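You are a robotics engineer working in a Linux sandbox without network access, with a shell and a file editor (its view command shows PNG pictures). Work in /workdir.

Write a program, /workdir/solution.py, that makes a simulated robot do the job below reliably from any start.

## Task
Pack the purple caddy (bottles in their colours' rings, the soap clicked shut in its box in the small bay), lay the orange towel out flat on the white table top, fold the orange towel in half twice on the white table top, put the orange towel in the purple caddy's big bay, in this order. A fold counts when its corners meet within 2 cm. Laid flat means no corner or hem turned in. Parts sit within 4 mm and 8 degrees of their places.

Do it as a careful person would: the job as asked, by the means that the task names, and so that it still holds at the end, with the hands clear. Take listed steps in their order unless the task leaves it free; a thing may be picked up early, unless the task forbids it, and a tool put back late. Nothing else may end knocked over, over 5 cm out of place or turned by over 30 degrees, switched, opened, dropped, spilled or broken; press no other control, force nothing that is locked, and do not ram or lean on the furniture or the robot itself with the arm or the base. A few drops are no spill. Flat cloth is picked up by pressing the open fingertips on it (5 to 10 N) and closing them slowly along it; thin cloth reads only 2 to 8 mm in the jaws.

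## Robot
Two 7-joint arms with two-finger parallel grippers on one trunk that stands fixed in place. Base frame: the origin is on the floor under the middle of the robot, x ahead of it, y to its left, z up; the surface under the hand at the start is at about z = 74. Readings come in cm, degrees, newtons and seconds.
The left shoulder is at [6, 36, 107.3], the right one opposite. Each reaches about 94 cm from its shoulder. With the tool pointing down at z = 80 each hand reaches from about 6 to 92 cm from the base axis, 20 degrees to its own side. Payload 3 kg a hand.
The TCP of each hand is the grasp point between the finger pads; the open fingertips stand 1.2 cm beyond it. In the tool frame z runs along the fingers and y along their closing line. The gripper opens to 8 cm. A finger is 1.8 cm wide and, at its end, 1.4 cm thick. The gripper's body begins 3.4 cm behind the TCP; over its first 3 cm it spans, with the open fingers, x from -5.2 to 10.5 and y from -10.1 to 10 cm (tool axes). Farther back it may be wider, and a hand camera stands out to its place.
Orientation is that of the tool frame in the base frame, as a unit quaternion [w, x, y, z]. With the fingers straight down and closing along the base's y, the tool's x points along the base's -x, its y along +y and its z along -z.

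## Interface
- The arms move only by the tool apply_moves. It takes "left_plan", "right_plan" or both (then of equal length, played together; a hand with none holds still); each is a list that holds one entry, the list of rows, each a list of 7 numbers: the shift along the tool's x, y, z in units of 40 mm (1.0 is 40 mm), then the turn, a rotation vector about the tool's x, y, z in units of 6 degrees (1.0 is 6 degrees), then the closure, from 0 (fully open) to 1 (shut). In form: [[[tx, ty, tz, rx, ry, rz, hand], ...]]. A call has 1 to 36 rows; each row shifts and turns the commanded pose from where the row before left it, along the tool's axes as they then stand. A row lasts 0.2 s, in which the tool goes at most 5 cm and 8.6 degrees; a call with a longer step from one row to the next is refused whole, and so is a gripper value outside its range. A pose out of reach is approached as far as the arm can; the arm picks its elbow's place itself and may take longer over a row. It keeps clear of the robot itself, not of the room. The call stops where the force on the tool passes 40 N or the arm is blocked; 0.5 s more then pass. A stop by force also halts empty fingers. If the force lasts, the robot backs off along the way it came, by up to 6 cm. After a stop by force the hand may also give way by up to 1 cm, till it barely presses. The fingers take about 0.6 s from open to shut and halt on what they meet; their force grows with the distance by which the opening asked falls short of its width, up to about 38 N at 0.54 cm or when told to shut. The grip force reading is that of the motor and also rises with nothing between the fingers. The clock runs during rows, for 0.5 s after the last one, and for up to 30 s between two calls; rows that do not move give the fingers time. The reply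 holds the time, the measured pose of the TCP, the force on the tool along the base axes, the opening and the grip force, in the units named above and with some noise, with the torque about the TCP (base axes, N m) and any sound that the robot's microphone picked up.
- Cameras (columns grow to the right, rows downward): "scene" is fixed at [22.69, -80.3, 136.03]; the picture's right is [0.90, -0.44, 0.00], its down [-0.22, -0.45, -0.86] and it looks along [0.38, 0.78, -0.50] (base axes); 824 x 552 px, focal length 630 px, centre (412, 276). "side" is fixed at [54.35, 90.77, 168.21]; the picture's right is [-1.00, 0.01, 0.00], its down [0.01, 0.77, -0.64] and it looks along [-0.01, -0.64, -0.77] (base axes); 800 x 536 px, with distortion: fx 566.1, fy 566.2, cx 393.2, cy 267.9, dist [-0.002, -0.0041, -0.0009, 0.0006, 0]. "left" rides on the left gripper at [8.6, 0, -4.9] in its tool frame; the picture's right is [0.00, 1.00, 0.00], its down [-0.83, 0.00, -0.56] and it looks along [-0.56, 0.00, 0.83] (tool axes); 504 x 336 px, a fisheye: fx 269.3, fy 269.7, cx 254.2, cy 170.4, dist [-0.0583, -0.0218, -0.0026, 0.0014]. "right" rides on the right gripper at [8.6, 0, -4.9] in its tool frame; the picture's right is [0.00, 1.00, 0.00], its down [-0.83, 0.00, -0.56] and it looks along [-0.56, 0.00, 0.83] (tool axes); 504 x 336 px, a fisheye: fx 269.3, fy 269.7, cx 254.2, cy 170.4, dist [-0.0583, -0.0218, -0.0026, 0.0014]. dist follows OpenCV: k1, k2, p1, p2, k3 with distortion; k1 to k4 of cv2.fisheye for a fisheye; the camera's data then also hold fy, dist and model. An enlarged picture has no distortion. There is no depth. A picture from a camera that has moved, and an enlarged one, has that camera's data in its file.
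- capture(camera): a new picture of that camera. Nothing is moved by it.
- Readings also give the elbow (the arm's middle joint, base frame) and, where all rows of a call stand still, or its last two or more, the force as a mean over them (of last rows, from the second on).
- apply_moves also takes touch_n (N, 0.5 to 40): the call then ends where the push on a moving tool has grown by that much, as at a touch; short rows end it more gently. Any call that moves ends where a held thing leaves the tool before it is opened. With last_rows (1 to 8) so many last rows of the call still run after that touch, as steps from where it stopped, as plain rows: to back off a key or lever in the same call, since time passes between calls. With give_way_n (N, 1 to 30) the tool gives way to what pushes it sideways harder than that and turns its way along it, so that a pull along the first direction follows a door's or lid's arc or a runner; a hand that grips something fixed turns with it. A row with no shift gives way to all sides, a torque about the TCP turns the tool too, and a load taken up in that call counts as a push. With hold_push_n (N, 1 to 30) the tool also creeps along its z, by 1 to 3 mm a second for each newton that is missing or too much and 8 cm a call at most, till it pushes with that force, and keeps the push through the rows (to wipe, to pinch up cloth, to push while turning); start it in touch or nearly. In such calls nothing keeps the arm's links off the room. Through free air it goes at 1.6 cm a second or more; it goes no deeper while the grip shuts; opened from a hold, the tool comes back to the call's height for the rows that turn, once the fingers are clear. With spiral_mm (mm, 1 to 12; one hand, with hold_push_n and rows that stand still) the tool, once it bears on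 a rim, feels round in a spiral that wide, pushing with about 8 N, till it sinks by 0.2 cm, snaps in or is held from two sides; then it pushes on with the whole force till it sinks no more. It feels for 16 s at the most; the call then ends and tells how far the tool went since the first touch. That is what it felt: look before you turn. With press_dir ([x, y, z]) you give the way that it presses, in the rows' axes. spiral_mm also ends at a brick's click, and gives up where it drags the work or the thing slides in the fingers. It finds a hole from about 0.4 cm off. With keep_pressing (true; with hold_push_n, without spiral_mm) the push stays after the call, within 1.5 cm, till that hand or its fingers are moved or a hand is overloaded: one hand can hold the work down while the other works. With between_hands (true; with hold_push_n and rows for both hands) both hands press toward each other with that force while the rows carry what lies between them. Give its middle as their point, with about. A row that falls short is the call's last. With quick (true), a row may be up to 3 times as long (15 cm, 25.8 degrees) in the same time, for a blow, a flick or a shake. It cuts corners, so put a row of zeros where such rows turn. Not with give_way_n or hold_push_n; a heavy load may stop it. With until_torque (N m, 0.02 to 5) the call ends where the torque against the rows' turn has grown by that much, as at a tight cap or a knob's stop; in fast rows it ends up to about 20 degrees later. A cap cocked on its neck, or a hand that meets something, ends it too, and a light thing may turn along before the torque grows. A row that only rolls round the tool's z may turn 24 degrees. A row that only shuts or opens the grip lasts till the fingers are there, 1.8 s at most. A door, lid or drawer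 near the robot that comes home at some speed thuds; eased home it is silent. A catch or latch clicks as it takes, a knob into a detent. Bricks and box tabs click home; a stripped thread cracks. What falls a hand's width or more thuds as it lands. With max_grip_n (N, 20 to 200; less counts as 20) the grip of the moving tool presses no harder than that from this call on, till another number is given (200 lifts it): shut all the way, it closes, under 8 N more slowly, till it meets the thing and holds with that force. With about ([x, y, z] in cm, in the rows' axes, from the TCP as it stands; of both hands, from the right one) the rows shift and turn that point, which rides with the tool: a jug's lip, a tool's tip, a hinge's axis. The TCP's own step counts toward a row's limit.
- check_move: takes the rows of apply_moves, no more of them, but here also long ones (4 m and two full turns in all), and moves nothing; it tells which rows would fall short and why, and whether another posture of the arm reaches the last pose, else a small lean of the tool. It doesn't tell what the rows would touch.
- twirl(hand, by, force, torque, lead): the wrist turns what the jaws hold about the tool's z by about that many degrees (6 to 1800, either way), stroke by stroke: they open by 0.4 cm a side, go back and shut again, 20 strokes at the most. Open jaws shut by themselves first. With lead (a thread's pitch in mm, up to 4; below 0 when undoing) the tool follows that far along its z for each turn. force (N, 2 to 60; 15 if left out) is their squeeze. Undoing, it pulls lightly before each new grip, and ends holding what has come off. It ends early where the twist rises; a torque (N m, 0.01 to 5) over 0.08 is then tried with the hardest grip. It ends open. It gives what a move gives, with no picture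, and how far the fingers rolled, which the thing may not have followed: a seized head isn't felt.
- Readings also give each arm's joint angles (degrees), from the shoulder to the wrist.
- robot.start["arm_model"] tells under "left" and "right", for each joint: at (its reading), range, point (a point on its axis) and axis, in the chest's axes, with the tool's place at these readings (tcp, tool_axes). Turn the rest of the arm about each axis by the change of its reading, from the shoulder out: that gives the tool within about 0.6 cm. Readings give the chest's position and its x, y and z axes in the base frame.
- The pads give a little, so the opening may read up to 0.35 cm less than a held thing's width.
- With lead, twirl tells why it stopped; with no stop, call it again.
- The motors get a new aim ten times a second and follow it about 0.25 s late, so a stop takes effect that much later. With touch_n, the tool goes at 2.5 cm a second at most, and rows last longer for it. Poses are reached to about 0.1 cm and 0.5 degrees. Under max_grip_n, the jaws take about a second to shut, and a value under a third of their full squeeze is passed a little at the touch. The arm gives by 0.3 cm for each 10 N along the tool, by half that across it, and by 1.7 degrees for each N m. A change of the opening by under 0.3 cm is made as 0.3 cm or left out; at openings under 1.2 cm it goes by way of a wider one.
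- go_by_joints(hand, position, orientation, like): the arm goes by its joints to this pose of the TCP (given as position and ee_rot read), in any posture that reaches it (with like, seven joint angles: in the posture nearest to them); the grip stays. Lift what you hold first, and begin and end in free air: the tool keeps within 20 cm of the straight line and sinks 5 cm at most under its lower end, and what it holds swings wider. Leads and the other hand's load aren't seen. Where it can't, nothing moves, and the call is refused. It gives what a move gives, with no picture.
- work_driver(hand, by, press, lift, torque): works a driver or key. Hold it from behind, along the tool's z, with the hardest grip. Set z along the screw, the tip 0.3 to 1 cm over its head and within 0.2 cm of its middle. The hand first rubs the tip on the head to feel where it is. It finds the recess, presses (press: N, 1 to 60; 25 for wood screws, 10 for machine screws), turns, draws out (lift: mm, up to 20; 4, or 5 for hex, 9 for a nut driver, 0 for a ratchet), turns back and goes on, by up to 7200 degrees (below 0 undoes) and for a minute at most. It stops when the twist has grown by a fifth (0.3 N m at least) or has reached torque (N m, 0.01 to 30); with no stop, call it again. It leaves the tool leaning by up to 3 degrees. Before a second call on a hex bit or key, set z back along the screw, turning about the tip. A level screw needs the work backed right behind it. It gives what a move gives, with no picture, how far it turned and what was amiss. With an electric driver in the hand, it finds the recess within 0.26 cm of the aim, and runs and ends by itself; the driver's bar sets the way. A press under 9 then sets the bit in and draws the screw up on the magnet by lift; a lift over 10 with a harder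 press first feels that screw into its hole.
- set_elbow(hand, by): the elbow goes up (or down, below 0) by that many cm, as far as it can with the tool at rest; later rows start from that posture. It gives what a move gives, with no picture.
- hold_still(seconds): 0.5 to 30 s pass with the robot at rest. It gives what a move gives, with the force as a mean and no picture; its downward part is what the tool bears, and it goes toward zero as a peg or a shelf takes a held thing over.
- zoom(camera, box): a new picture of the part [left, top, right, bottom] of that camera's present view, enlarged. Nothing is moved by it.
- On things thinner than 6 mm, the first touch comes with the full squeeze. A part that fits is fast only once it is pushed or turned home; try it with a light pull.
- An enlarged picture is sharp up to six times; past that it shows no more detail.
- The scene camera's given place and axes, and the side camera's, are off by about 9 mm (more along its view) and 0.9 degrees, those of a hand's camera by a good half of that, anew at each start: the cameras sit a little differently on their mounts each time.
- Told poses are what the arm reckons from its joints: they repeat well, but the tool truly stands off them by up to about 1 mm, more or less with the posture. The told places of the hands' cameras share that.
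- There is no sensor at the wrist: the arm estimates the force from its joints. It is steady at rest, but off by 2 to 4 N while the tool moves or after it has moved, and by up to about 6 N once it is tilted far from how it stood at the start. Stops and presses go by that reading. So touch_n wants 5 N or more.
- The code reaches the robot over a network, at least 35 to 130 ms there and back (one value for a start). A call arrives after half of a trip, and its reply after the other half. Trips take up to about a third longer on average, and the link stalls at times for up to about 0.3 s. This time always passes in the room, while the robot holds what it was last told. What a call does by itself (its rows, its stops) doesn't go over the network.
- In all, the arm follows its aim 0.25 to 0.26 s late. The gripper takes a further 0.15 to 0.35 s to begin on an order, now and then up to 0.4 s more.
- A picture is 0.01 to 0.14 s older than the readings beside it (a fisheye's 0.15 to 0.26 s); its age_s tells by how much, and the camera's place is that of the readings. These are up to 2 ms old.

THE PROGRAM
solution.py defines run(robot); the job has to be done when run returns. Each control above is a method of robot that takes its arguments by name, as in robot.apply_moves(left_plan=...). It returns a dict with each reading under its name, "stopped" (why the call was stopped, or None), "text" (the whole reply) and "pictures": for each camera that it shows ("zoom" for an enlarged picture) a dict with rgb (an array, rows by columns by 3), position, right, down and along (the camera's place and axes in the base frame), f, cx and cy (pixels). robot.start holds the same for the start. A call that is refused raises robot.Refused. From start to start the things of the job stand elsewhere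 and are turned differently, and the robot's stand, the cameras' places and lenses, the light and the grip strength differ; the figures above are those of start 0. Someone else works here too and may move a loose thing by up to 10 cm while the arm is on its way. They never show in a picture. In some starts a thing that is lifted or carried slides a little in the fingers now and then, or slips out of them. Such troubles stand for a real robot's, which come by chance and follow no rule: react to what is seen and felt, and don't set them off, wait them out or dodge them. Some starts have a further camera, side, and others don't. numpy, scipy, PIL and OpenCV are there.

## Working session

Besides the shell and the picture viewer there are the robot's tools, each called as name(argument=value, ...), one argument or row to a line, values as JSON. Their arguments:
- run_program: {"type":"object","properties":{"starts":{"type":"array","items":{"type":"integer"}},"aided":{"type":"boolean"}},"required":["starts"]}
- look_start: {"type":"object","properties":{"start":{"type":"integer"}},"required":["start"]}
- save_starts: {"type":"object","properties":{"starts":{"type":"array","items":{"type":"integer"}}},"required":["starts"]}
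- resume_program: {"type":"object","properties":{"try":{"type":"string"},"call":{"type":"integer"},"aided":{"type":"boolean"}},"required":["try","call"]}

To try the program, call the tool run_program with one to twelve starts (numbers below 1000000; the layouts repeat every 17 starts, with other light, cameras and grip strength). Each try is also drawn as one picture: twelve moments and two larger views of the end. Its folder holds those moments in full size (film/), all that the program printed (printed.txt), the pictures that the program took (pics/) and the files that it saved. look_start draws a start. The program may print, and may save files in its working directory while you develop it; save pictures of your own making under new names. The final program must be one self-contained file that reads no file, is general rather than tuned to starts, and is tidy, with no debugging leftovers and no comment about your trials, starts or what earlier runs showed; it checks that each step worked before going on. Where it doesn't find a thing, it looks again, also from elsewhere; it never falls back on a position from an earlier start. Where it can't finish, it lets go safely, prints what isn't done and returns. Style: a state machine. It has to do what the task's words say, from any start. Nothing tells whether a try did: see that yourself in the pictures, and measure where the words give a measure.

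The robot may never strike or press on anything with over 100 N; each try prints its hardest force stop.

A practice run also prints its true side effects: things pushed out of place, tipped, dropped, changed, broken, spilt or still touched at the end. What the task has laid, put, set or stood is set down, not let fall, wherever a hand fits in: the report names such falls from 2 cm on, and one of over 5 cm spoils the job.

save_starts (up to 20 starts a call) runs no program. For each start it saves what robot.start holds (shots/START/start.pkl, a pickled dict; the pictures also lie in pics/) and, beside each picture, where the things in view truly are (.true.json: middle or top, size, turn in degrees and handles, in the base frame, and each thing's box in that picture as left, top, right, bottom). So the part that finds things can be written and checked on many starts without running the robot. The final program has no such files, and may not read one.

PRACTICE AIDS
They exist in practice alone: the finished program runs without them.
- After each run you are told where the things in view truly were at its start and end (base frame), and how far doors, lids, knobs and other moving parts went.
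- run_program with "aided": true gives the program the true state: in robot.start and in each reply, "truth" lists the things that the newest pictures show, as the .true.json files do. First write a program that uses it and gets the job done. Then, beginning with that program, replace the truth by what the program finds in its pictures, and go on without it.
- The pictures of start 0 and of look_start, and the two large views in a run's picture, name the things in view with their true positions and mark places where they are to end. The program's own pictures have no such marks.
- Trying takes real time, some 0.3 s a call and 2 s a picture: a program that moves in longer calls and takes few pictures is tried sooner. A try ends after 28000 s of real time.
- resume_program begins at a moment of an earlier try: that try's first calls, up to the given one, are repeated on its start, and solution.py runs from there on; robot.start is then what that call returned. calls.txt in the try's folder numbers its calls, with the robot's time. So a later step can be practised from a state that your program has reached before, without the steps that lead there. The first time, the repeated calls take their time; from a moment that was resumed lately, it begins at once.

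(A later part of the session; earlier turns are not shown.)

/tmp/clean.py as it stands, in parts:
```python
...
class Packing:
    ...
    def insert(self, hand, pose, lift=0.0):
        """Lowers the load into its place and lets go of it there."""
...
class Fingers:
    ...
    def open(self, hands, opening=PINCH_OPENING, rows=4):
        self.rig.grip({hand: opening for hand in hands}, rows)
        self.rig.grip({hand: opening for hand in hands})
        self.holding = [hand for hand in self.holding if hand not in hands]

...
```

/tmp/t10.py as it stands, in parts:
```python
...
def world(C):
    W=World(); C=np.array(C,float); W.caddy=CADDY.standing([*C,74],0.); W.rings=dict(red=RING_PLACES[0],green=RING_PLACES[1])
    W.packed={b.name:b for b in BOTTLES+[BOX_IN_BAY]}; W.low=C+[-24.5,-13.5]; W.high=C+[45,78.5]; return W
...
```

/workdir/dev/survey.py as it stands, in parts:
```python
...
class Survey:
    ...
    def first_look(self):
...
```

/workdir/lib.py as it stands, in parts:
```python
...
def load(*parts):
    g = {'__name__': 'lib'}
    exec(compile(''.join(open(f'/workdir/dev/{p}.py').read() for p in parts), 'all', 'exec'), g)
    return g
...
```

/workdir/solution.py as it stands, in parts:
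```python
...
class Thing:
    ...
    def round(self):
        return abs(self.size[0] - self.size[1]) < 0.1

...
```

run_program(
  starts=[1024,1025,1026,1027,1028,1029,1030,1031,1032,1033,1034,1035],
)

```text
start 1024: the program ran to its end; ended at 818 s after 394 calls; force stops 0; side effects: none; picture: runs/142_start1024/film.png
truly, at the start (base frame, cm): soap box middle [52.9, 30.5, 75.8], turned -3.0 degrees; soap bar middle [49.6, 18.1, 75.7], turned 48.0 degrees; shampoo bottle middle [42.7, 28.8, 79.5], turned -7.0 degrees; rinse bottle middle [40.2, 13.9, 79.5], turned -143.0 degrees; soap box lid middle [69.7, 23.2, 75.3], turned 7.0 degrees; orange towel middle [60.4, -3.1, 76.7], its own corners [[58.3, 9.2, 74.8], [62.1, -1.6, 74.3], [66.6, -15.4, 74.4], [55.4, -2.2, 74.3]], 22% lying open; white table top top [68.5, -7.5, 74.0], turned -90.0 degrees; purple caddy's big bay top [61.4, -40.0, 74.5], turned -90.0 degrees; bath caddy middle [58.0, -40.0, 76.9], turned -90.0 degrees
truly, at the end (base frame, cm): soap box middle [41.6, -33.8, 76.3], turned 90.0 degrees; soap bar middle [41.5, -34.0, 77.4], turned -90.0 degrees; shampoo bottle middle [41.7, -41.9, 80.0], turned -65.0 degrees; rinse bottle middle [41.6, -48.1, 80.0], turned 141.0 degrees; soap box lid middle [41.6, -33.8, 78.9], turned 90.0 degrees; orange towel middle [62.0, -41.0, 75.7], its own corners [[73.9, -45.5, 75.3], [72.7, -46.2, 74.8], [72.9, -45.9, 76.5], [73.3, -46.0, 75.9]], 26% lying open; white table top top [68.5, -7.5, 74.0], turned -90.0 degrees; purple caddy's big bay top [61.4, -40.0, 74.5], turned -90.0 degrees; floor fan vanes middle [68.8, 61.9, 99.0], turned to 0.0 degrees (shut 0.0, open 180.0); bath caddy middle [58.0, -40.0, 76.9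], turned -90.0 degrees
truly, parts that move: floor fan vanes turns from 0 (shut) to 180 (open) degrees: 0 at the start, 0 to 0 on the way, 0 at the end
The job is done.

start 1025: the program ran to its end; ended at 1487 s after 696 calls; force stops 0; side effects: none; picture: runs/142_start1025/film.png
truly, at the start (base frame, cm): soap box middle [69.3, 21.7, 75.8], turned 90.0 degrees; soap bar middle [61.0, 14.1, 75.7], turned -91.0 degrees; shampoo bottle middle [41.7, 6.3, 79.5], turned -10.0 degrees; rinse bottle middle [38.8, 29.7, 79.5], turned -16.0 degrees; soap box lid middle [51.7, 22.7, 75.3], turned 36.0 degrees; orange towel middle [60.8, -7.5, 76.6], its own corners [[51.1, 0.3, 75.5], [61.6, -6.1, 74.3], [72.2, -17.5, 74.3], [54.9, -2.5, 78.8]], 21% lying open; white table top top [68.5, -7.5, 74.0], turned -90.0 degrees; purple caddy's big bay top [61.4, -40.0, 74.5], turned -90.0 degrees; bath caddy middle [58.0, -40.0, 76.9], turned -90.0 degrees; floor fan vanes middle [68.8, 61.8, 99.0], turned to 0.0 degrees (shut 0.0, open 180.0)
truly, at the end (base frame, cm): soap box middle [41.5, -33.9, 76.3], turned 89.0 degrees; soap bar middle [41.6, -33.7, 77.4], turned -91.0 degrees; shampoo bottle middle [41.7, -42.1, 80.0], turned -62.0 degrees; rinse bottle middle [41.6, -48.4, 80.0], turned -151.0 degrees; soap box lid middle [41.5, -33.9, 78.9], turned 89.0 degrees; orange towel middle [62.3, -40.8, 75.7], its own corners [[73.3, -45.6, 74.8], [74.4, -45.4, 75.3], [73.7, -46.3, 75.9], [73.2, -46.2, 76.5]], 26% lying open; white table top top [68.5, -7.5, 74.0], turned -90.0 degrees; purple caddy's big bay top [61.4, -40.1, 74.5], turned -90.0 degrees; floor fan vanes middle [68.8, 61.8, 99.0], turned to 0.0 degrees (shut 0.0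, open 180.0); bath caddy middle [58.0, -40.1, 76.9], turned -90.0 degrees
truly, parts that move: floor fan vanes turns from 0 (shut) to 180 (open) degrees: 0 at the start, 0 to 0 on the way, 0 at the end
STOW: a layer of the towel has shifted in the grip
The job is done.

start 1026: the program ran to its end; ended at 1004 s after 491 calls; force stops 0; side effects: none; picture: runs/142_start1026/film.png
truly, at the start (base frame, cm): soap box middle [67.6, 23.7, 75.8], turned -76.0 degrees; soap bar middle [82.2, 33.5, 75.7], turned -1.0 degrees; shampoo bottle middle [75.3, 25.9, 79.5], turned 147.0 degrees; rinse bottle middle [52.7, 39.6, 79.5], turned -130.0 degrees; soap box lid middle [58.0, 23.7, 75.3], turned -180.0 degrees; orange towel middle [62.5, 0.9, 76.4], its own corners [[56.3, 12.2, 75.8], [63.2, 1.4, 74.3], [71.8, -10.8, 74.4], [57.4, 8.7, 78.6]], 24% lying open; white table top top [78.5, 2.5, 74.0], turned -90.0 degrees; purple caddy's big bay top [71.4, -30.0, 74.5], turned -90.0 degrees; bath caddy middle [68.0, -30.0, 76.9], turned -90.0 degrees
truly, at the end (base frame, cm): soap box middle [51.7, -23.6, 76.3], turned -90.0 degrees; soap bar middle [51.7, -23.6, 77.4], turned -89.0 degrees; shampoo bottle middle [51.8, -31.6, 80.0], turned 143.0 degrees; rinse bottle middle [51.5, -37.8, 80.0], turned 152.0 degrees; soap box lid middle [51.7, -23.6, 79.0], turned 90.0 degrees; orange towel middle [72.3, -30.2, 75.7], its own corners [[83.1, -35.6, 76.0], [82.9, -36.2, 76.9], [83.5, -35.7, 74.8], [84.0, -35.5, 75.4]], 26% lying open; white table top top [78.5, 2.5, 74.0], turned -90.0 degrees; purple caddy's big bay top [71.5, -29.9, 74.5], turned -90.0 degrees; bath caddy middle [68.1, -29.9, 76.9], turned -90.0 degrees
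truly, parts that move: floor fan vanes turns from 0 (shut) to 180 (open) degrees: 0 at the start, 0 to 0 on the way, 0 at the end
SPREAD: the left hand did not get to [ 45.1  32.  110. ]: stopped in row 11 (right hand): the held thing left the tool; the commanded pose is now the measured one
The job is done.

start 1027: the program ran to its end; ended at 1121 s after 543 calls; force stops 0; side effects: none; picture: runs/142_start1027/film.png
truly, at the start (base frame, cm): soap box middle [57.4, 41.7, 75.8], turned 176.0 degrees; soap bar middle [45.6, 30.6, 75.7], turned 112.0 degrees; shampoo bottle middle [78.8, 31.9, 79.5], turned 22.0 degrees; rinse bottle middle [48.1, 41.6, 79.5], turned -152.0 degrees; soap box lid middle [66.5, 29.2, 75.3], turned -180.0 degrees; orange towel middle [64.8, 7.5, 76.5], its own corners [[63.0, 19.5, 75.7], [66.1, 8.2, 74.4], [68.5, -7.4, 74.4], [56.9, 11.0, 74.9]], 23% lying open; white table top top [73.5, 7.5, 74.0], turned -90.0 degrees; purple caddy's big bay top [66.4, -25.0, 74.5], turned -90.0 degrees; bath caddy middle [63.0, -25.0, 76.9], turned -90.0 degrees
truly, at the end (base frame, cm): soap box middle [46.6, -18.9, 76.3], turned 90.0 degrees; soap bar middle [46.7, -18.8, 77.4], turned 91.0 degrees; shampoo bottle middle [46.7, -27.0, 80.0], turned -32.0 degrees; rinse bottle middle [46.7, -33.1, 80.0], turned 152.0 degrees; soap box lid middle [46.6, -18.9, 78.9], turned 91.0 degrees; orange towel middle [66.9, -25.5, 75.8], its own corners [[78.7, -30.9, 74.8], [78.3, -31.2, 75.3], [77.9, -30.6, 75.9], [77.8, -30.9, 76.5]], 26% lying open; white table top top [73.5, 7.5, 74.0], turned -90.0 degrees; purple caddy's big bay top [66.4, -25.0, 74.5], turned -90.0 degrees; bath caddy middle [63.0, -25.0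, 76.9], turned -90.0 degrees
truly, parts that move: floor fan vanes turns from 0 (shut) to 180 (open) degrees: 0 at the start, 0 to 0 on the way, 0 at the end
The job is done.

start 1028: the program ran to its end; ended at 937 s after 462 calls; force stops 0; side effects: none; picture: runs/142_start1028/film.png
truly, at the start (base frame, cm): soap box middle [47.4, 31.8, 75.8], turned -178.0 degrees; soap bar middle [65.4, 31.4, 75.7], turned 62.0 degrees; shampoo bottle middle [41.7, 23.7, 79.5], turned -35.0 degrees; rinse bottle middle [74.3, 21.0, 79.5], turned -52.0 degrees; soap box lid middle [59.6, 20.2, 75.3], turned 133.0 degrees; orange towel middle [57.5, -3.5, 76.6], its own corners [[57.6, 10.0, 74.8], [58.8, -2.9, 74.3], [61.7, -17.4, 74.5], [50.7, -0.8, 74.3]], 23% lying open; white table top top [73.5, -2.5, 74.0], turned -90.0 degrees; purple caddy's big bay top [66.4, -35.0, 74.5], turned -90.0 degrees; bath caddy middle [63.0, -35.0, 76.9], turned -90.0 degrees
truly, at the end (base frame, cm): soap box middle [46.7, -28.9, 76.3], turned 90.0 degrees; soap bar middle [46.6, -28.7, 77.4], turned 90.0 degrees; shampoo bottle middle [46.6, -37.0, 80.0], turned -92.0 degrees; rinse bottle middle [46.6, -43.1, 80.0], turned -123.0 degrees; soap box lid middle [46.7, -28.9, 79.0], turned 90.0 degrees; orange towel middle [67.3, -35.4, 75.7], its own corners [[78.1, -40.7, 75.9], [77.8, -41.6, 76.6], [78.0, -41.0, 74.8], [79.0, -41.2, 75.4]], 26% lying open; white table top top [73.5, -2.5, 74.0], turned -90.0 degrees; purple caddy's big bay top [66.4, -35.0, 74.5], turned -90.0 degrees; bath caddy middle [63.0, -35.0, 76.9], turned -90.0 degrees
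truly, parts that move: floor fan vanes turns from 0 (shut) to 180 (open) degrees: 0 at the start, 0 to 0 on the way, 0 at the end
PACK_BOTTLE: the right hand did not get to [ 50.8 -40.6  89.4]: stopped in row 11 (right hand): the held thing left the tool; the commanded pose is now the measured one
PACK_BOTTLE: the right hand did not get to [ 50.8 -40.6  89.4]: stopped in row 4 (right hand): the held thing left the tool; the commanded pose is now the measured one
The job is done.

start 1029: the program ran to its end; ended at 1298 s after 656 calls; force stops 1, the hardest at 40 N; side effects: none; picture: runs/142_start1029/film.png
truly, at the start (base frame, cm): soap box middle [54.0, 41.8, 75.8], turned 8.0 degrees; soap bar middle [71.9, 38.0, 75.7], turned -63.0 degrees; shampoo bottle middle [62.9, 40.0, 79.5], turned -51.0 degrees; rinse bottle middle [42.8, 39.5, 79.5], turned 130.0 degrees; soap box lid middle [52.5, 32.4, 75.3], turned -173.0 degrees; orange towel middle [63.8, 10.4, 76.4], its own corners [[56.8, 21.2, 75.2], [64.8, 10.9, 74.3], [73.7, -1.3, 74.3], [59.1, 17.3, 78.7]], 24% lying open; purple caddy's big bay top [61.4, -25.0, 74.5], turned -90.0 degrees; bath caddy middle [58.0, -25.0, 76.9], turned -90.0 degrees
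truly, at the end (base frame, cm): soap box middle [41.8, -18.7, 76.3], turned -90.0 degrees; soap bar middle [41.9, -18.7, 77.4], turned -90.0 degrees; shampoo bottle middle [41.8, -26.8, 80.0], turned -118.0 degrees; rinse bottle middle [41.6, -33.0, 80.0], turned 65.0 degrees; soap box lid middle [41.8, -18.7, 78.9], turned 90.0 degrees; orange towel middle [62.2, -25.0, 75.7], its own corners [[73.4, -30.2, 74.8], [74.3, -29.9, 75.4], [73.5, -30.6, 75.8], [73.0, -30.3, 76.5]], 26% lying open; white table top top [68.5, 7.5, 74.0], turned -90.0 degrees; purple caddy's big bay top [61.4, -25.0, 74.5], turned -90.0 degrees; bath caddy middle [58.0, -25.0, 76.9], turned -90.0 degrees; floor fan vanes middle [68.8, 76.9, 99.0], turned to 0.0 degrees (shut 0.0, open 180.0)
truly, parts that move: floor fan vanes turns from 0 (shut) to 180 (open) degrees: 0 at the start, 0 to 0 on the way, 0 at the end
FOLD: the towel's corners do not meet
The job is done.

start 1030: the program ran to its end; ended at 971 s after 462 calls; force stops 0; side effects: none; picture: runs/142_start1030/film.png
truly, at the start (base frame, cm): soap box middle [36.3, 16.4, 75.8], turned 89.0 degrees; soap bar middle [48.9, 10.4, 75.7], turned -120.0 degrees; shampoo bottle middle [27.6, 19.6, 79.5], turned 165.0 degrees; rinse bottle middle [61.0, 9.2, 79.5], turned -73.0 degrees; soap box lid middle [33.1, 4.7, 75.3], turned -167.0 degrees; orange towel middle [50.8, -20.5, 76.6], its own corners [[43.9, -11.3, 74.8], [51.8, -19.5, 74.3], [60.9, -31.7, 74.3], [45.8, -13.0, 78.8]], 22% lying open; white table top top [58.5, -17.5, 74.0], turned -90.0 degrees; purple caddy's big bay top [51.4, -50.0, 74.5], turned -90.0 degrees; bath caddy middle [48.0, -50.0, 76.9], turned -90.0 degrees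; floor fan vanes middle [58.8, 51.9, 99.0], turned to 0.0 degrees (shut 0.0, open 180.0)
truly, at the end (base frame, cm): soap box middle [31.7, -44.0, 76.3], turned -89.0 degrees; soap bar middle [31.8, -44.0, 77.4], turned 91.0 degrees; shampoo bottle middle [31.4, -51.9, 80.0], turned 146.0 degrees; rinse bottle middle [31.5, -58.0, 80.0], turned -157.0 degrees; soap box lid middle [31.7, -44.0, 78.9], turned 91.0 degrees; orange towel middle [52.0, -50.4, 75.7], its own corners [[63.2, -55.0, 76.0], [63.0, -55.8, 76.4], [63.9, -54.9, 74.8], [63.6, -55.7, 75.5]], 26% lying open; white table top top [58.5, -17.5, 74.0], turned -90.0 degrees; purple caddy's big bay top [51.4, -50.0, 74.5], turned -90.0 degrees; floor fan vanes middle [58.8, 51.9, 99.0], turned to 0.0 degrees (shut 0.0, open 180.0); bath caddy middle [48.0, -50.0, 76.9], turned -90.0 degrees
truly, parts that move: floor fan vanes turns from 0 (shut) to 180 (open) degrees: 0 at the start, 0 to 0 on the way, 0 at the end
SPREAD: the left hand has no hold of the towel
The job is done.

start 1031: the program ran to its end; ended at 736 s after 364 calls; force stops 0; side effects: none; picture: runs/142_start1031/film.png
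truly, at the start (base frame, cm): soap box middle [37.4, 25.1, 75.8], turned 1.0 degrees; soap bar middle [49.8, 21.4, 75.7], turned -28.0 degrees; shampoo bottle middle [45.6, 28.5, 79.5], turned -105.0 degrees; rinse bottle middle [39.9, 19.0, 79.5], turned -89.0 degrees; soap box lid middle [66.1, 21.1, 75.3], turned -50.0 degrees; orange towel middle [46.2, 0.0, 76.4], its own corners [[42.3, 12.4, 74.3], [47.2, 0.3, 74.3], [52.8, -13.3, 74.3], [42.7, 7.7, 77.7]], 24% lying open; white table top top [63.5, -2.5, 74.0], turned -90.0 degrees; purple caddy's big bay top [56.4, -35.0, 74.5], turned -90.0 degrees; bath caddy middle [53.0, -35.0, 76.9], turned -90.0 degrees; floor fan vanes middle [63.8, 66.9, 99.0], turned to 0.0 degrees (shut 0.0, open 180.0)
truly, at the end (base frame, cm): soap box middle [36.6, -28.8, 76.3], turned 89.0 degrees; soap bar middle [36.5, -28.9, 77.4], turned 90.0 degrees; shampoo bottle middle [36.5, -36.8, 80.0], turned 49.0 degrees; rinse bottle middle [36.6, -43.0, 80.0], turned -158.0 degrees; soap box lid middle [36.5, -28.8, 79.0], turned 89.0 degrees; orange towel middle [57.5, -35.1, 75.7], its own corners [[68.6, -40.6, 75.9], [68.3, -41.1, 76.9], [68.6, -40.0, 74.8], [69.4, -39.8, 75.3]], 27% lying open; white table top top [63.5, -2.5, 74.0], turned -90.0 degrees; purple caddy's big bay top [56.4, -35.0, 74.5], turned -90.0 degrees; floor fan vanes middle [63.8, 66.9, 99.0], turned to 0.0 degrees (shut 0.0, open 180.0); bath caddy middle [53.0, -35.0, 76.9], turned -90.0 degrees
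truly, parts that move: floor fan vanes turns from 0 (shut) to 180 (open) degrees: 0 at the start, 0 to 0 on the way, 0 at the end
The job is done.

start 1032: the program ran to its end; ended at 909 s after 437 calls; force stops 0; side effects: none; picture: runs/142_start1032/film.png
truly, at the start (base frame, cm): soap box middle [55.0, 32.8, 75.8], turned -12.0 degrees; soap bar middle [74.1, 29.1, 75.7], turned -34.0 degrees; shampoo bottle middle [45.6, 34.2, 79.5], turned -95.0 degrees; rinse bottle middle [47.4, 21.9, 79.5], turned -108.0 degrees; soap box lid middle [59.0, 24.0, 75.3], turned -169.0 degrees; orange towel middle [59.9, -3.5, 76.6], its own corners [[59.6, 9.9, 75.1], [61.3, -3.1, 74.3], [64.9, -17.7, 74.3], [52.3, -1.7, 76.3]], 23% lying open; white table top top [73.5, -2.5, 74.0], turned -90.0 degrees; purple caddy's big bay top [66.4, -35.0, 74.5], turned -90.0 degrees; bath caddy middle [63.0, -35.0, 76.9], turned -90.0 degrees; floor fan vanes middle [73.8, 66.8, 99.0], turned to 0.0 degrees (shut 0.0, open 180.0)
truly, at the end (base frame, cm): soap box middle [46.6, -29.1, 76.3], turned -90.0 degrees; soap bar middle [46.6, -29.2, 77.4], turned -90.0 degrees; shampoo bottle middle [46.7, -37.0, 80.0], turned -135.0 degrees; rinse bottle middle [46.6, -43.1, 80.0], turned -174.0 degrees; soap box lid middle [46.6, -29.1, 78.9], turned 90.0 degrees; orange towel middle [66.8, -35.9, 75.7], its own corners [[77.8, -41.1, 76.4], [78.2, -41.4, 75.7], [78.7, -40.6, 75.2], [77.3, -41.5, 74.8]], 26% lying open; white table top top [73.5, -2.5, 74.0], turned -90.0 degrees; purple caddy's big bay top [66.4, -35.0, 74.5], turned -90.0 degrees; bath caddy middle [63.0, -35.0, 76.9], turned -90.0 degrees
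truly, parts that move: floor fan vanes turns from 0 (shut) to 180 (open) degrees: 0 at the start, 0 to 0 on the way, 0 at the end
The job is done.

start 1033: the program ran to its end; ended at 918 s after 430 calls; force stops 0; side effects: none; picture: runs/142_start1033/film.png
truly, at the start (base frame, cm): soap box middle [60.3, 29.3, 75.8], turned 27.0 degrees; soap bar middle [72.9, 17.4, 75.7], turned -144.0 degrees; shampoo bottle middle [40.0, 30.7, 79.5], turned -102.0 degrees; rinse bottle middle [44.7, 22.3, 79.5], turned 45.0 degrees; soap box lid middle [54.5, 16.1, 75.3], turned 132.0 degrees; orange towel middle [58.6, -9.2, 76.5], its own corners [[49.3, -1.8, 74.8], [59.6, -7.9, 74.3], [71.0, -18.1, 74.3], [52.6, -3.4, 80.4]], 22% lying open; white table top top [68.5, -7.5, 74.0], turned -90.0 degrees; purple caddy's big bay top [61.4, -40.0, 74.5], turned -90.0 degrees; floor fan vanes middle [68.8, 61.9, 99.0], turned to 0.0 degrees (shut 0.0, open 180.0); bath caddy middle [58.0, -40.0, 76.9], turned -90.0 degrees
truly, at the end (base frame, cm): soap box middle [41.5, -34.0, 76.3], turned -90.0 degrees; soap bar middle [41.6, -34.0, 77.4], turned -90.0 degrees; shampoo bottle middle [41.4, -42.0, 80.0], turned 179.0 degrees; rinse bottle middle [41.6, -48.4, 80.0], turned -30.0 degrees; soap box lid middle [41.5, -34.0, 78.9], turned 90.0 degrees; orange towel middle [61.6, -40.5, 75.8], its own corners [[72.9, -44.8, 74.8], [73.2, -45.4, 75.3], [72.9, -45.2, 75.9], [73.0, -45.3, 76.5]], 26% lying open; white table top top [68.5, -7.5, 74.0], turned -90.0 degrees; purple caddy's big bay top [61.4, -40.0, 74.5], turned -90.0 degrees; floor fan vanes middle [68.8, 61.9, 99.0], turned to 0.0 degrees (shut 0.0, open 180.0); bath caddy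 middle [58.0, -40.0, 76.9], turned -90.0 degrees
truly, parts that move: floor fan vanes turns from 0 (shut) to 180 (open) degrees: 0 at the start, 0 to 0 on the way, 0 at the end
SPREAD: the left hand did not get to [73.8 25.5 98.5]: stopped in row 4 (left hand): the held thing left the tool; the commanded pose is now the measured one
The job is done.

start 1034: the program ran to its end; ended at 1280 s after 622 calls; force stops 1, the hardest at 40 N; side effects: none; picture: runs/142_start1034/film.png
truly, at the start (base frame, cm): soap box middle [44.3, 39.3, 75.8], turned 15.0 degrees; soap bar middle [66.6, 24.2, 75.7], turned 148.0 degrees; shampoo bottle middle [34.3, 39.0, 79.5], turned 176.0 degrees; rinse bottle middle [39.4, 26.3, 79.5], turned -3.0 degrees; soap box lid middle [55.6, 29.5, 75.3], turned 165.0 degrees; orange towel middle [60.9, 5.6, 76.5], its own corners [[53.9, 16.6, 75.0], [61.7, 6.2, 74.4], [70.8, -6.1, 74.3], [56.6, 12.6, 78.8]], 23% lying open; white table top top [63.5, 2.5, 74.0], turned -90.0 degrees; purple caddy's big bay top [56.4, -30.0, 74.5], turned -90.0 degrees; floor fan vanes middle [63.8, 71.9, 99.0], turned to 0.0 degrees (shut 0.0, open 180.0); bath caddy middle [53.0, -30.0, 76.9], turned -90.0 degrees
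truly, at the end (base frame, cm): soap box middle [36.8, -24.0, 76.3], turned -90.0 degrees; soap bar middle [36.7, -23.9, 77.4], turned 89.0 degrees; shampoo bottle middle [36.6, -31.9, 80.0], turned -175.0 degrees; rinse bottle middle [36.5, -38.1, 80.0], turned -115.0 degrees; soap box lid middle [36.8, -24.0, 78.9], turned 90.0 degrees; orange towel middle [57.0, -30.2, 75.7], its own corners [[68.2, -35.0, 74.8], [68.8, -35.1, 75.3], [68.3, -35.1, 75.9], [68.0, -35.6, 76.3]], 26% lying open; white table top top [63.5, 2.5, 74.0], turned -90.0 degrees; purple caddy's big bay top [56.4, -30.0, 74.5], turned -90.0 degrees; floor fan vanes middle [63.8, 71.9, 99.0], turned to 0.0 degrees (shut 0.0, open 180.0); bath caddy middle [53.0, -30.0, 76.9], turned -90.0 degrees
truly, parts that move: floor fan vanes turns from 0 (shut) to 180 (open) degrees: 0 at the start, 0 to 0 on the way, 0 at the end
PACK_BOTTLE: the right hand did not get to [ 39.  -32.1  89.4]: stopped in row 26 (right hand): the held thing left the tool; the commanded pose is now the measured one
FOLD: the towel's corners do not meet
The job is done.

start 1035: the program ran to its end; ended at 1248 s after 607 calls; force stops 0; side effects: none; picture: runs/142_start1035/film.png
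truly, at the start (base frame, cm): soap box middle [51.2, 28.7, 75.8], turned -12.0 degrees; soap bar middle [67.0, 23.4, 75.7], turned 162.0 degrees; shampoo bottle middle [27.6, 28.4, 79.5], turned 68.0 degrees; rinse bottle middle [29.6, 18.4, 79.5], turned -133.0 degrees; soap box lid middle [57.6, 16.2, 75.3], turned -97.0 degrees; orange towel middle [46.7, -7.2, 76.3], its own corners [[46.5, 5.0, 75.7], [47.6, -6.4, 74.3], [49.7, -22.5, 75.0], [46.2, 2.1, 77.8]], 25% lying open; white table top top [58.5, -7.5, 74.0], turned -90.0 degrees; purple caddy's big bay top [51.4, -40.0, 74.5], turned -90.0 degrees; floor fan vanes middle [58.8, 61.9, 99.0], turned to 0.0 degrees (shut 0.0, open 180.0); bath caddy middle [48.0, -40.0, 76.9], turned -90.0 degrees
truly, at the end (base frame, cm): soap box middle [31.7, -33.6, 76.3], turned -90.0 degrees; soap bar middle [31.7, -33.3, 77.4], turned 90.0 degrees; shampoo bottle middle [31.6, -41.8, 80.0], turned 83.0 degrees; rinse bottle middle [31.4, -48.0, 80.0], turned -158.0 degrees; soap box lid middle [31.7, -33.6, 78.9], turned -90.0 degrees; orange towel middle [51.7, -40.2, 75.7], its own corners [[63.0, -44.9, 74.8], [63.4, -45.0, 75.4], [63.2, -45.2, 75.9], [62.9, -45.2, 76.6]], 26% lying open; white table top top [58.5, -7.5, 74.0], turned -90.0 degrees; purple caddy's big bay top [51.4, -40.0, 74.5], turned -90.0 degrees; floor fan vanes middle [58.8, 61.9, 99.0], turned to 0.0 degrees (shut 0.0, open 180.0); bath caddy middle [48.0, -40.0, 76.9], turned -90.0 degrees
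truly, parts that move: floor fan vanes turns from 0 (shut) to 180 (open) degrees: 0 at the start, 0 to 0 on the way, 0 at the end
STOW: a layer of the towel has shifted in the grip
The job is done.
```

```bash
cd /workdir; cp solution.py /workdir/dev/final_142.py; cat > /tmp/e2.txt <<'E'
1024 [[73.9, -45.5, 75.3], [72.7, -46.2, 74.8], [72.9, -45.9, 76.5], [73.3, -46.0, 75.9]]
1025 [[73.3, -45.6, 74.8], [74.4, -45.4, 75.3], [73.7, -46.3, 75.9], [73.2, -46.2, 76.5]]
1026 [[83.1, -35.6, 76.0], [82.9, -36.2, 76.9], [83.5, -35.7, 74.8], [84.0, -35.5, 75.4]]
1027 [[78.7, -30.9, 74.8], [78.3, -31.2, 75.3], [77.9, -30.6, 75.9], [77.8, -30.9, 76.5]]
1028 [[78.1, -40.7, 75.9], [77.8, -41.6, 76.6], [78.0, -41.0, 74.8], [79.0, -41.2, 75.4]]
1029 [[73.4, -30.2, 74.8], [74.3, -29.9, 75.4], [73.5, -30.6, 75.8], [73.0, -30.3, 76.5]]
1030 [[63.2, -55.0, 76.0], [63.0, -55.8, 76.4], [63.9, -54.9, 74.8], [63.6, -55.7, 75.5]]
1031 [[68.6, -40.6, 75.9], [68.3, -41.1, 76.9], [68.6, -40.0, 74.8], [69.4, -39.8, 75.3]]
1032 [[77.8, -41.1, 76.4], [78.2, -41.4, 75.7], [78.7, -40.6, 75.2], [77.3, -41.5, 74.8]]
1033 [[72.9, -44.8, 74.8], [73.2, -45.4, 75.3], [72.9, -45.2, 75.9], [73.0, -45.3, 76.5]]
1034 [[68.2, -35.0, 74.8], [68.8, -35.1, 75.3], [68.3, -35.1, 75.9], [68.0, -35.6, 76.3]]
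1035 [[63.0, -44.9, 74.8], [63.4, -45.0, 75.4], [63.2, -45.2, 75.9], [62.9, -45.2, 76.6]]
E
python3 endsp.py /tmp/e2.txt
cat > /tmp/pk.py <<'E'
import numpy as np
D={1024:((58,-40),(41.6,-33.8),(41.5,-34.0),(41.7,-41.9),(41.6,-48.1)),
1025:((58,-40.1),(41.5,-33.9),(41.6,-33.7),(41.7,-42.1),(41.6,-48.4)),
1026:((68.1,-29.9),(51.7,-23.6),(51.7,-23.6),(51.8,-31.6),(51.5,-37.8)),
1027:((63,-25),(46.6,-18.9),(46.7,-18.8),(46.7,-27.0),(46.7,-33.1)),
1028:((63,-35),(46.7,-28.9),(46.6,-28.7),(46.6,-37.0),(46.6,-43.1)),
1029:((58,-25),(41.8,-18.7),(41.9,-18.7),(41.8,-26.8),(41.6,-33.0)),
1030:((48,-50),(31.7,-44.0),(31.8,-44.0),(31.4,-51.9),(31.5,-58.0)),
1031:((53,-35),(36.6,-28.8),(36.5,-28.9),(36.5,-36.8),(36.6,-43.0)),
1032:((63,-35),(46.6,-29.1),(46.6,-29.2),(46.7,-37.0),(46.6,-43.1)),
1033:((58,-40),(41.5,-34.0),(41.6,-34.0),(41.4,-42.0),(41.6,-48.4)),
1034:((53,-30),(36.8,-24.0),(36.7,-23.9),(36.6,-31.9),(36.5,-38.1)),
1035:((48,-40),(31.7,-33.6),(31.7,-33.3),(31.6,-41.8),(31.4,-48.0))}
for s,(c,b,so,g,r) in D.items():
    c,b,so,g,r=map(np.array,(c,b,so,g,r)); n=np.linalg.norm
    print(s,'box %.2f soap %.2f green %.2f red %.2f'%(n(b-c-[-16.4,6.25]),n(so-b),n(g-c-[-16.38,-1.87]),n(r-c-[-16.37,-8.02])),np.round(b-c-[-16.4,6.25],2),np.round(r-c-[-16.37,-8.02],2))
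E
python3 /tmp/pk.py; for s in 1029 1034; do grep -n -i "force\|stop" runs/142_start$s/calls.txt | grep -v "touch" | head; done; sed -n 1,5p runs/142_start1029/calls.txt
```

```text
1024 flat 1.39 3D 1.74  pairs 12 1.4 34 0.4 23 0.8 14 0.4 [[1.2, 0.7, 0.5], [0.6, 0.2, 1.1], [0.2, 0.3, 1.7]]
1025 flat 1.44 3D 1.88  pairs 12 1.1 34 0.5 23 1.1 14 0.6 [[1.1, 0.2, 0.5], [0.4, -0.7, 1.1], [-0.1, -0.6, 1.7]]
1026 flat 1.30 3D 2.24  pairs 12 0.5 34 0.6 23 0.9 14 0.8 [[0.5, 0.2, 0.6], [-0.4, 0.1, 1.2], [-0.6, -0.5, 2.1]]
1027 flat 0.90 3D 1.92  pairs 12 0.5 34 0.3 23 0.7 14 0.9 [[-0.4, -0.3, 0.5], [-0.8, 0.3, 1.1], [-0.9, 0.0, 1.7]]
1028 flat 1.26 3D 1.91  pairs 12 1.0 34 0.9 23 1.0 14 0.6 [[1.0, -0.2, 0.6], [0.1, 0.3, 1.1], [-0.2, -0.6, 1.8]]
1029 flat 1.36 3D 1.75  pairs 12 0.9 34 0.6 23 1.1 14 0.4 [[0.9, 0.3, 0.6], [0.1, -0.4, 1.0], [-0.4, -0.1, 1.7]]
1030 flat 1.27 3D 2.04  pairs 12 0.9 34 0.8 23 0.8 14 1.3 [[-0.3, -0.8, 0.7], [-0.7, -0.1, 1.2], [-0.9, -0.9, 1.6]]
1031 flat 1.70 3D 2.39  pairs 12 0.8 34 0.6 23 1.1 14 1.1 [[0.8, 0.2, 0.5], [0.0, -0.6, 1.1], [-0.3, -1.1, 2.1]]
1032 flat 1.66 3D 1.72  pairs 12 1.7 34 0.5 23 0.9 14 0.6 [[1.4, 0.9, 0.4], [0.9, 0.1, 0.9], [0.5, 0.4, 1.6]]
1033 flat 0.67 3D 1.77  pairs 12 0.7 34 0.1 23 0.4 14 0.5 [[0.3, -0.6, 0.5], [0.0, -0.4, 1.1], [0.1, -0.5, 1.7]]
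1034 flat 0.94 3D 1.63  pairs 12 0.6 34 0.6 23 0.5 14 0.6 [[0.6, -0.1, 0.5], [0.1, -0.1, 1.1], [-0.2, -0.6, 1.5]]
1035 flat 0.54 3D 1.83  pairs 12 0.4 34 0.3 23 0.3 14 0.3 [[0.4, -0.1, 0.6], [0.2, -0.3, 1.1], [-0.1, -0.3, 1.8]]
1024 box 0.05 soap 0.22 green 0.09 red 0.09 [ 0.   -0.05] [-0.03 -0.08]
1025 box 0.11 soap 0.22 green 0.15 red 0.28 [-0.1  -0.05] [-0.03 -0.28]
1026 box 0.05 soap 0.00 green 0.19 red 0.26 [0.   0.05] [-0.23  0.12]
1027 box 0.15 soap 0.14 green 0.15 red 0.11 [ 0.   -0.15] [ 0.07 -0.08]
1028 box 0.18 soap 0.22 green 0.13 red 0.09 [ 0.1  -0.15] [-0.03 -0.08]
1029 box 0.21 soap 0.10 green 0.19 red 0.04 [0.2  0.05] [-0.03  0.02]
1030 box 0.27 soap 0.10 green 0.22 red 0.13 [ 0.1  -0.25] [-0.13  0.02]
1031 box 0.05 soap 0.14 green 0.14 red 0.04 [ 0.   -0.05] [-0.03  0.02]
1032 box 0.35 soap 0.10 green 0.15 red 0.09 [ 0.   -0.35] [-0.03 -0.08]
1033 box 0.27 soap 0.10 green 0.26 red 0.38 [-0.1  -0.25] [-0.03 -0.38]
1034 box 0.32 soap 0.14 green 0.04 red 0.15 [ 0.2  -0.25] [-0.13 -0.08]
1035 box 0.18 soap 0.30 green 0.07 red 0.23 [0.1  0.15] [-0.23  0.02]
1 3.0 s apply_moves
2 4.1 s hold_still
3 4.1 s capture
4 7.1 s apply_moves
5 8.1 s hold_still
```

```bash
cd /workdir; for s in 1029 1034; do awk '{print $4,$5,$6,$7,$8,$9,$10,$11,$12,$13,$14,$15,$16,$17,$18,$19}' runs/142_start$s/calls.txt | sort | uniq -c | sort -n | head -8; done; sed -n 60,104p dev/things.py | cut -c1-150; for s in $(seq 1012 1023); do echo -n "$s "; grep "placed soap box" runs/141_start$s/log.txt | cut -c18- | tr '\n' '|'; python3 -c "
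import pickle,numpy as np
m,l,h,p,y,r=pickle.load(open('runs/141_start$s/world.pkl','rb')); print(np.round(p[:2],2),round(y,2))"; done
```

```text
     36 go_by_joints               
    101 capture               
    113 hold_still               
    406 apply_moves               
     22 go_by_joints               
     95 capture               
    107 hold_still               
    398 apply_moves               
        return abs(self.size[0] - self.size[1]) < 0.1

    @property
    def upright(self):
        return self.R[2, 2] > 0.999

    def standing(self, p, yaw):
        return replace(self, p=np.array(p, float), R=turn_z(yaw))

    def on_table(self):
        return self.standing(at(self.centre, TABLE_Z), self.yaw)

    def lying(self, centre, yaw):
        """The thing on its side with its top toward that heading."""
        R = turn_z(yaw) @ turn([0.0, 90.0, 0.0])
        return replace(self, p=centre - R[:, 2] * self.size[2] / 2, R=R)

    def nudged(self, twist):
        """The thing shifted by twist[:3] and turned about its centre by twist[3:]."""
        spin, centre = turn(twist[3:]), self.centre
        return replace(self, p=centre + twist[:3] + spin @ (self.p - centre), R=spin @ self.R)


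BOTTLE_BODY = turned((0.0, 1.8), (0.3, 1.97), (7.75, 1.97), (8.6, 1.6))
BOTTLE_CAP = turned((8.6, 1.25), (11.0, 1.25))
BOTTLE_LABEL = 5.7           # a height at which the pale label covers the bottle
BOTTLES = [Thing(colour + " bottle", colour, BOTTLE_BODY, 10.45, BOTTLE_CAP, 4.5) for colour in ("red", "green")]
SOAP = Thing("soap", "yellow", even((0.0, 2.55, 1.5, 0.6), (0.66, 3.27, 1.78, 0.86),
                                    (2.87, 3.27, 1.78, 0.86), (3.4, 2.9, 1.2, 0.25)), 3.25)
BOX = Thing("soap box", "pink", even((0.0, 3.94, 2.32, 0.58), (3.6, 4.03, 2.46, 0.64)), 3.0)
LID = Thing("lid", "pink", even((0.0, 4.27, 2.79, 0.68), (2.31, 4.27, 2.79, 0.68), (2.6, 4.12, 2.5, 0.6)), 2.2)
SOAP_SEAT, LID_SEAT = 1.2, 3.2       # heights of the soap and of the shut lid over the box's foot
SOAP_IN_BOX = SOAP.body + UP * SOAP_SEAT
SHUT_BOX = replace(BOX, body=np.vstack([BOX.body, LID.body + UP * LID_SEAT]), hold=4.5)
BOX_IN_BAY = replace(SHUT_BOX, body=LID.body + UP * LID_SEAT, cap=BOX.body)       # only its lid shows whole
CADDY = Thing("caddy", "purple", solid((0.0, -19.6, 19.7, 11.14, 0.72), (3.04, -19.88, 19.99, 11.43, 1.2),
                                       (5.8, -12.42, 18.26, 11.49, 0.05), (5.8, 19.4, 19.93, 10.44, 0.05)), gap=8.0)
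CADDY_PARTS = [solid((3.14, -20.0, -12.75, 11.5, 1.0)), solid((0.5, -12.75, 20.0, 11.5, 1.0)),
               solid((5.8, 19.4, 19.8, 11.5, 0.05))] + [
    solid((5.8, -12.75, 19.8, 0.2, 0.05)) + [0.0, y, 0.0] for y in (-11.35, 11.35)]
RING_RADIUS, RING_HEIGHT = 2.3, 2.35
RING = turned((0.0, 2.48), (RING_HEIGHT, 2.48))
RING_PLACES = np.array([[-16.38, -1.87, 0.5], [-16.37, -8.02, 0.5]])
SMALL_BAY, BIG_BAY = np.array([-16.4, 6.25, 0.5]), np.array([3.4, 0.0, 0.5])
BIG_BAY_SIZE = np.array([32.4, 22.2])
1012 soap box [31, 30] 0.03 [0.22, -0.13, 0.0] -0.02|[ 58.09 -24.95] -0.05
1013 soap box [9, 30, 27] 0.08 [-0.01, 0.15, 0.0] -1.13|[ 48.23 -50.01] -0.02
1014 soap box [29, 17] 0.04 [-0.2, 0.11, 0.0] -0.53|[ 52.7  -34.91] -0.13
1015 soap box [11, 37, 29] 0.07 [0.1, -0.11, 0.0] 1.25|[ 62.76 -35.24] -0.09
1016 soap box [37, 28] 0.06 [0.09, -0.18, 0.0] 0.11|[ 57.97 -40.05] 0.1
1017 soap box [30, 28] 0.08 [-0.0, -0.07, 0.0] 0.48|[ 52.97 -29.92] -0.23
1018 soap box [27, 19] 0.1 [0.02, 0.33, 0.0] -0.42|soap box [26, 19] 0.1 [0.07, 0.31, 0.0] 0.42|[ 48.19 -40.  ] -0.03
1019 soap box [29, 17] 0.04 [0.02, 0.1, 0.0] 0.32|[ 53.03 -35.17] -0.14
1020 soap box [11, 29, 29] 0.07 [-0.12, 0.0, 0.0] 1.12|[ 58.03 -19.71] -0.02
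1021 soap box [34, 28] 0.08 [-0.02, 0.07, 0.0] -1.03|[ 57.99 -40.07] 0.15
1022 soap box [29, 18] 0.02 [0.11, -0.09, 0.0] 0.57|[ 52.9  -34.99] 0.08
1023 soap box [36, 28] 0.06 [-0.04, -0.11, 0.0] -0.28|[ 72.88 -45.15] -0.01
```

```bash
cd /workdir; cat > /tmp/cal.py <<'E'
import sys,glob,pickle,json,numpy as np
sys.path.insert(0,'/workdir'); import lib
g=lib.load(*'core view things plan world hands survey packing cloth towel dbg job'.split()); g['log']=g['report']=lambda *a:None
class R:
    def __init__(s,fs): s.fs=list(fs); s.mounts={h:np.zeros(6) for h in ('left','right')}; s.aim={h:g['Pose'](np.zeros(3)) for h in s.mounts}; s.state={}
    def look(s,h):
        f=s.fs.pop(0); assert h in f,(h,f); return g['View'](lib.pic(f),s.mounts[h],8.0)
class H:
    def __getattr__(s,n): return lambda *a,**k:None
for d in sys.argv[1:]:
    fs=[f for f in sorted(glob.glob(d+'/pics/*.png')) if f.endswith(('left.png','right.png')) and '/000_' not in f]
    rig,w=R(fs),g['World'](); sv=g['Survey'](rig,w,H())
    try: sv.first_look()
    except Exception as e: print(d,'ERR',e); continue
    J=[json.load(open(f[:-4]+'.json')) for f in fs]; z=[j['position'][2] for j in J]
    tri=[i for i in range(12,len(fs)-2) if all('right' in f for f in fs[i:i+3]) and np.allclose(z[i:i+3],[100.9,106.9,99.9],atol=0.8) and abs(J[i]['position'][1]-w.caddy.p[1])<14]
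    pickle.dump((rig.mounts,w.low,w.high,w.caddy.p,w.caddy.yaw,w.rings,fs,tri),open('/tmp/cal_%s.pkl'%d.split('/')[-1],'wb'))
    print(d,np.round(w.caddy.p[:2]-np.round((w.caddy.p[:2]-[3,0])/5)*5-[3,0],2),'%.2f'%g['wrap'](w.caddy.yaw,180.),tri,flush=True)
E
(python3 /tmp/cal.py runs/141_start* runs/128_start100[0-5] > /tmp/c1.txt & python3 /tmp/cal.py runs/142_start* runs/128_start100[6-9] runs/128_start101? > /tmp/c2.txt; wait); cat /tmp/c1.txt /tmp/c2.txt
```

```text
runs/141_start1012 [ 0.04 -0.05] -0.05 [49]
runs/141_start1013 [0.08 0.04] -0.01 [25]
runs/141_start1014 [-0.05  0.04] -0.13 [24]
runs/141_start1015 [-0.04  0.01] -0.09 [39]
runs/141_start1016 [-0.03  0.  ] 0.10 [24]
runs/141_start1017 [ 0.02 -0.02] -0.23 [29]
runs/141_start1018 [0.19 0.  ] -0.03 [25, 29]
runs/141_start1019 [-0.07 -0.07] -0.14 [25]
runs/141_start1020 [-0.17  0.04] -0.02 [24]
runs/141_start1021 [-0.01 -0.07] 0.15 [34]
runs/141_start1022 [-0.   -0.04] 0.08 [29]
runs/141_start1023 [-0.02 -0.05] -0.01 [31]
runs/128_start1000 [0.05 0.06] -0.04 [24]
runs/128_start1001 [0.04 0.02] -0.25 [26]
runs/128_start1002 [-0.06 -0.05] -0.02 [27]
runs/128_start1003 [0.   0.08] 0.00 [49]
runs/128_start1004 [-0.09  0.04] 0.13 [24]
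runs/128_start1005 [ 0.1 -0. ] -0.03 [24]
runs/142_start1024 [ 0.04 -0.01] 0.22 [24]
runs/142_start1025 [-0.11 -0.15] 0.05 [24, 28]
runs/142_start1026 [0.04 0.11] 0.03 [25]
runs/142_start1027 [0.08 0.08] 0.02 [24]
runs/142_start1028 [ 0.06 -0.09] -0.32 [35]
runs/142_start1029 [-0.12  0.08] 0.03 [24]
runs/142_start1030 [0.12 0.08] 0.04 [24]
runs/142_start1031 [0.16 0.03] 0.14 [24]
runs/142_start1032 [-0.04 -0.12] -0.14 [24]
runs/142_start1033 [-0.09 -0.04] 0.08 [24]
runs/142_start1034 [-0.    0.01] -0.07 [29]
runs/142_start1035 [-0.03 -0.18] -0.00 [28]
runs/128_start1006 [ 0.04 -0.02] 0.08 [26]
runs/128_start1007 [-0.01 -0.05] -0.03 [24]
runs/128_start1008 [ 0.09 -0.09] -0.07 [24, 28]
runs/128_start1009 [-0.02 -0.04] -0.12 [25]
runs/128_start1010 [-0.18 -0.09] -0.10 [38]
runs/128_start1011 [-0.08  0.11] 0.34 [25]
```

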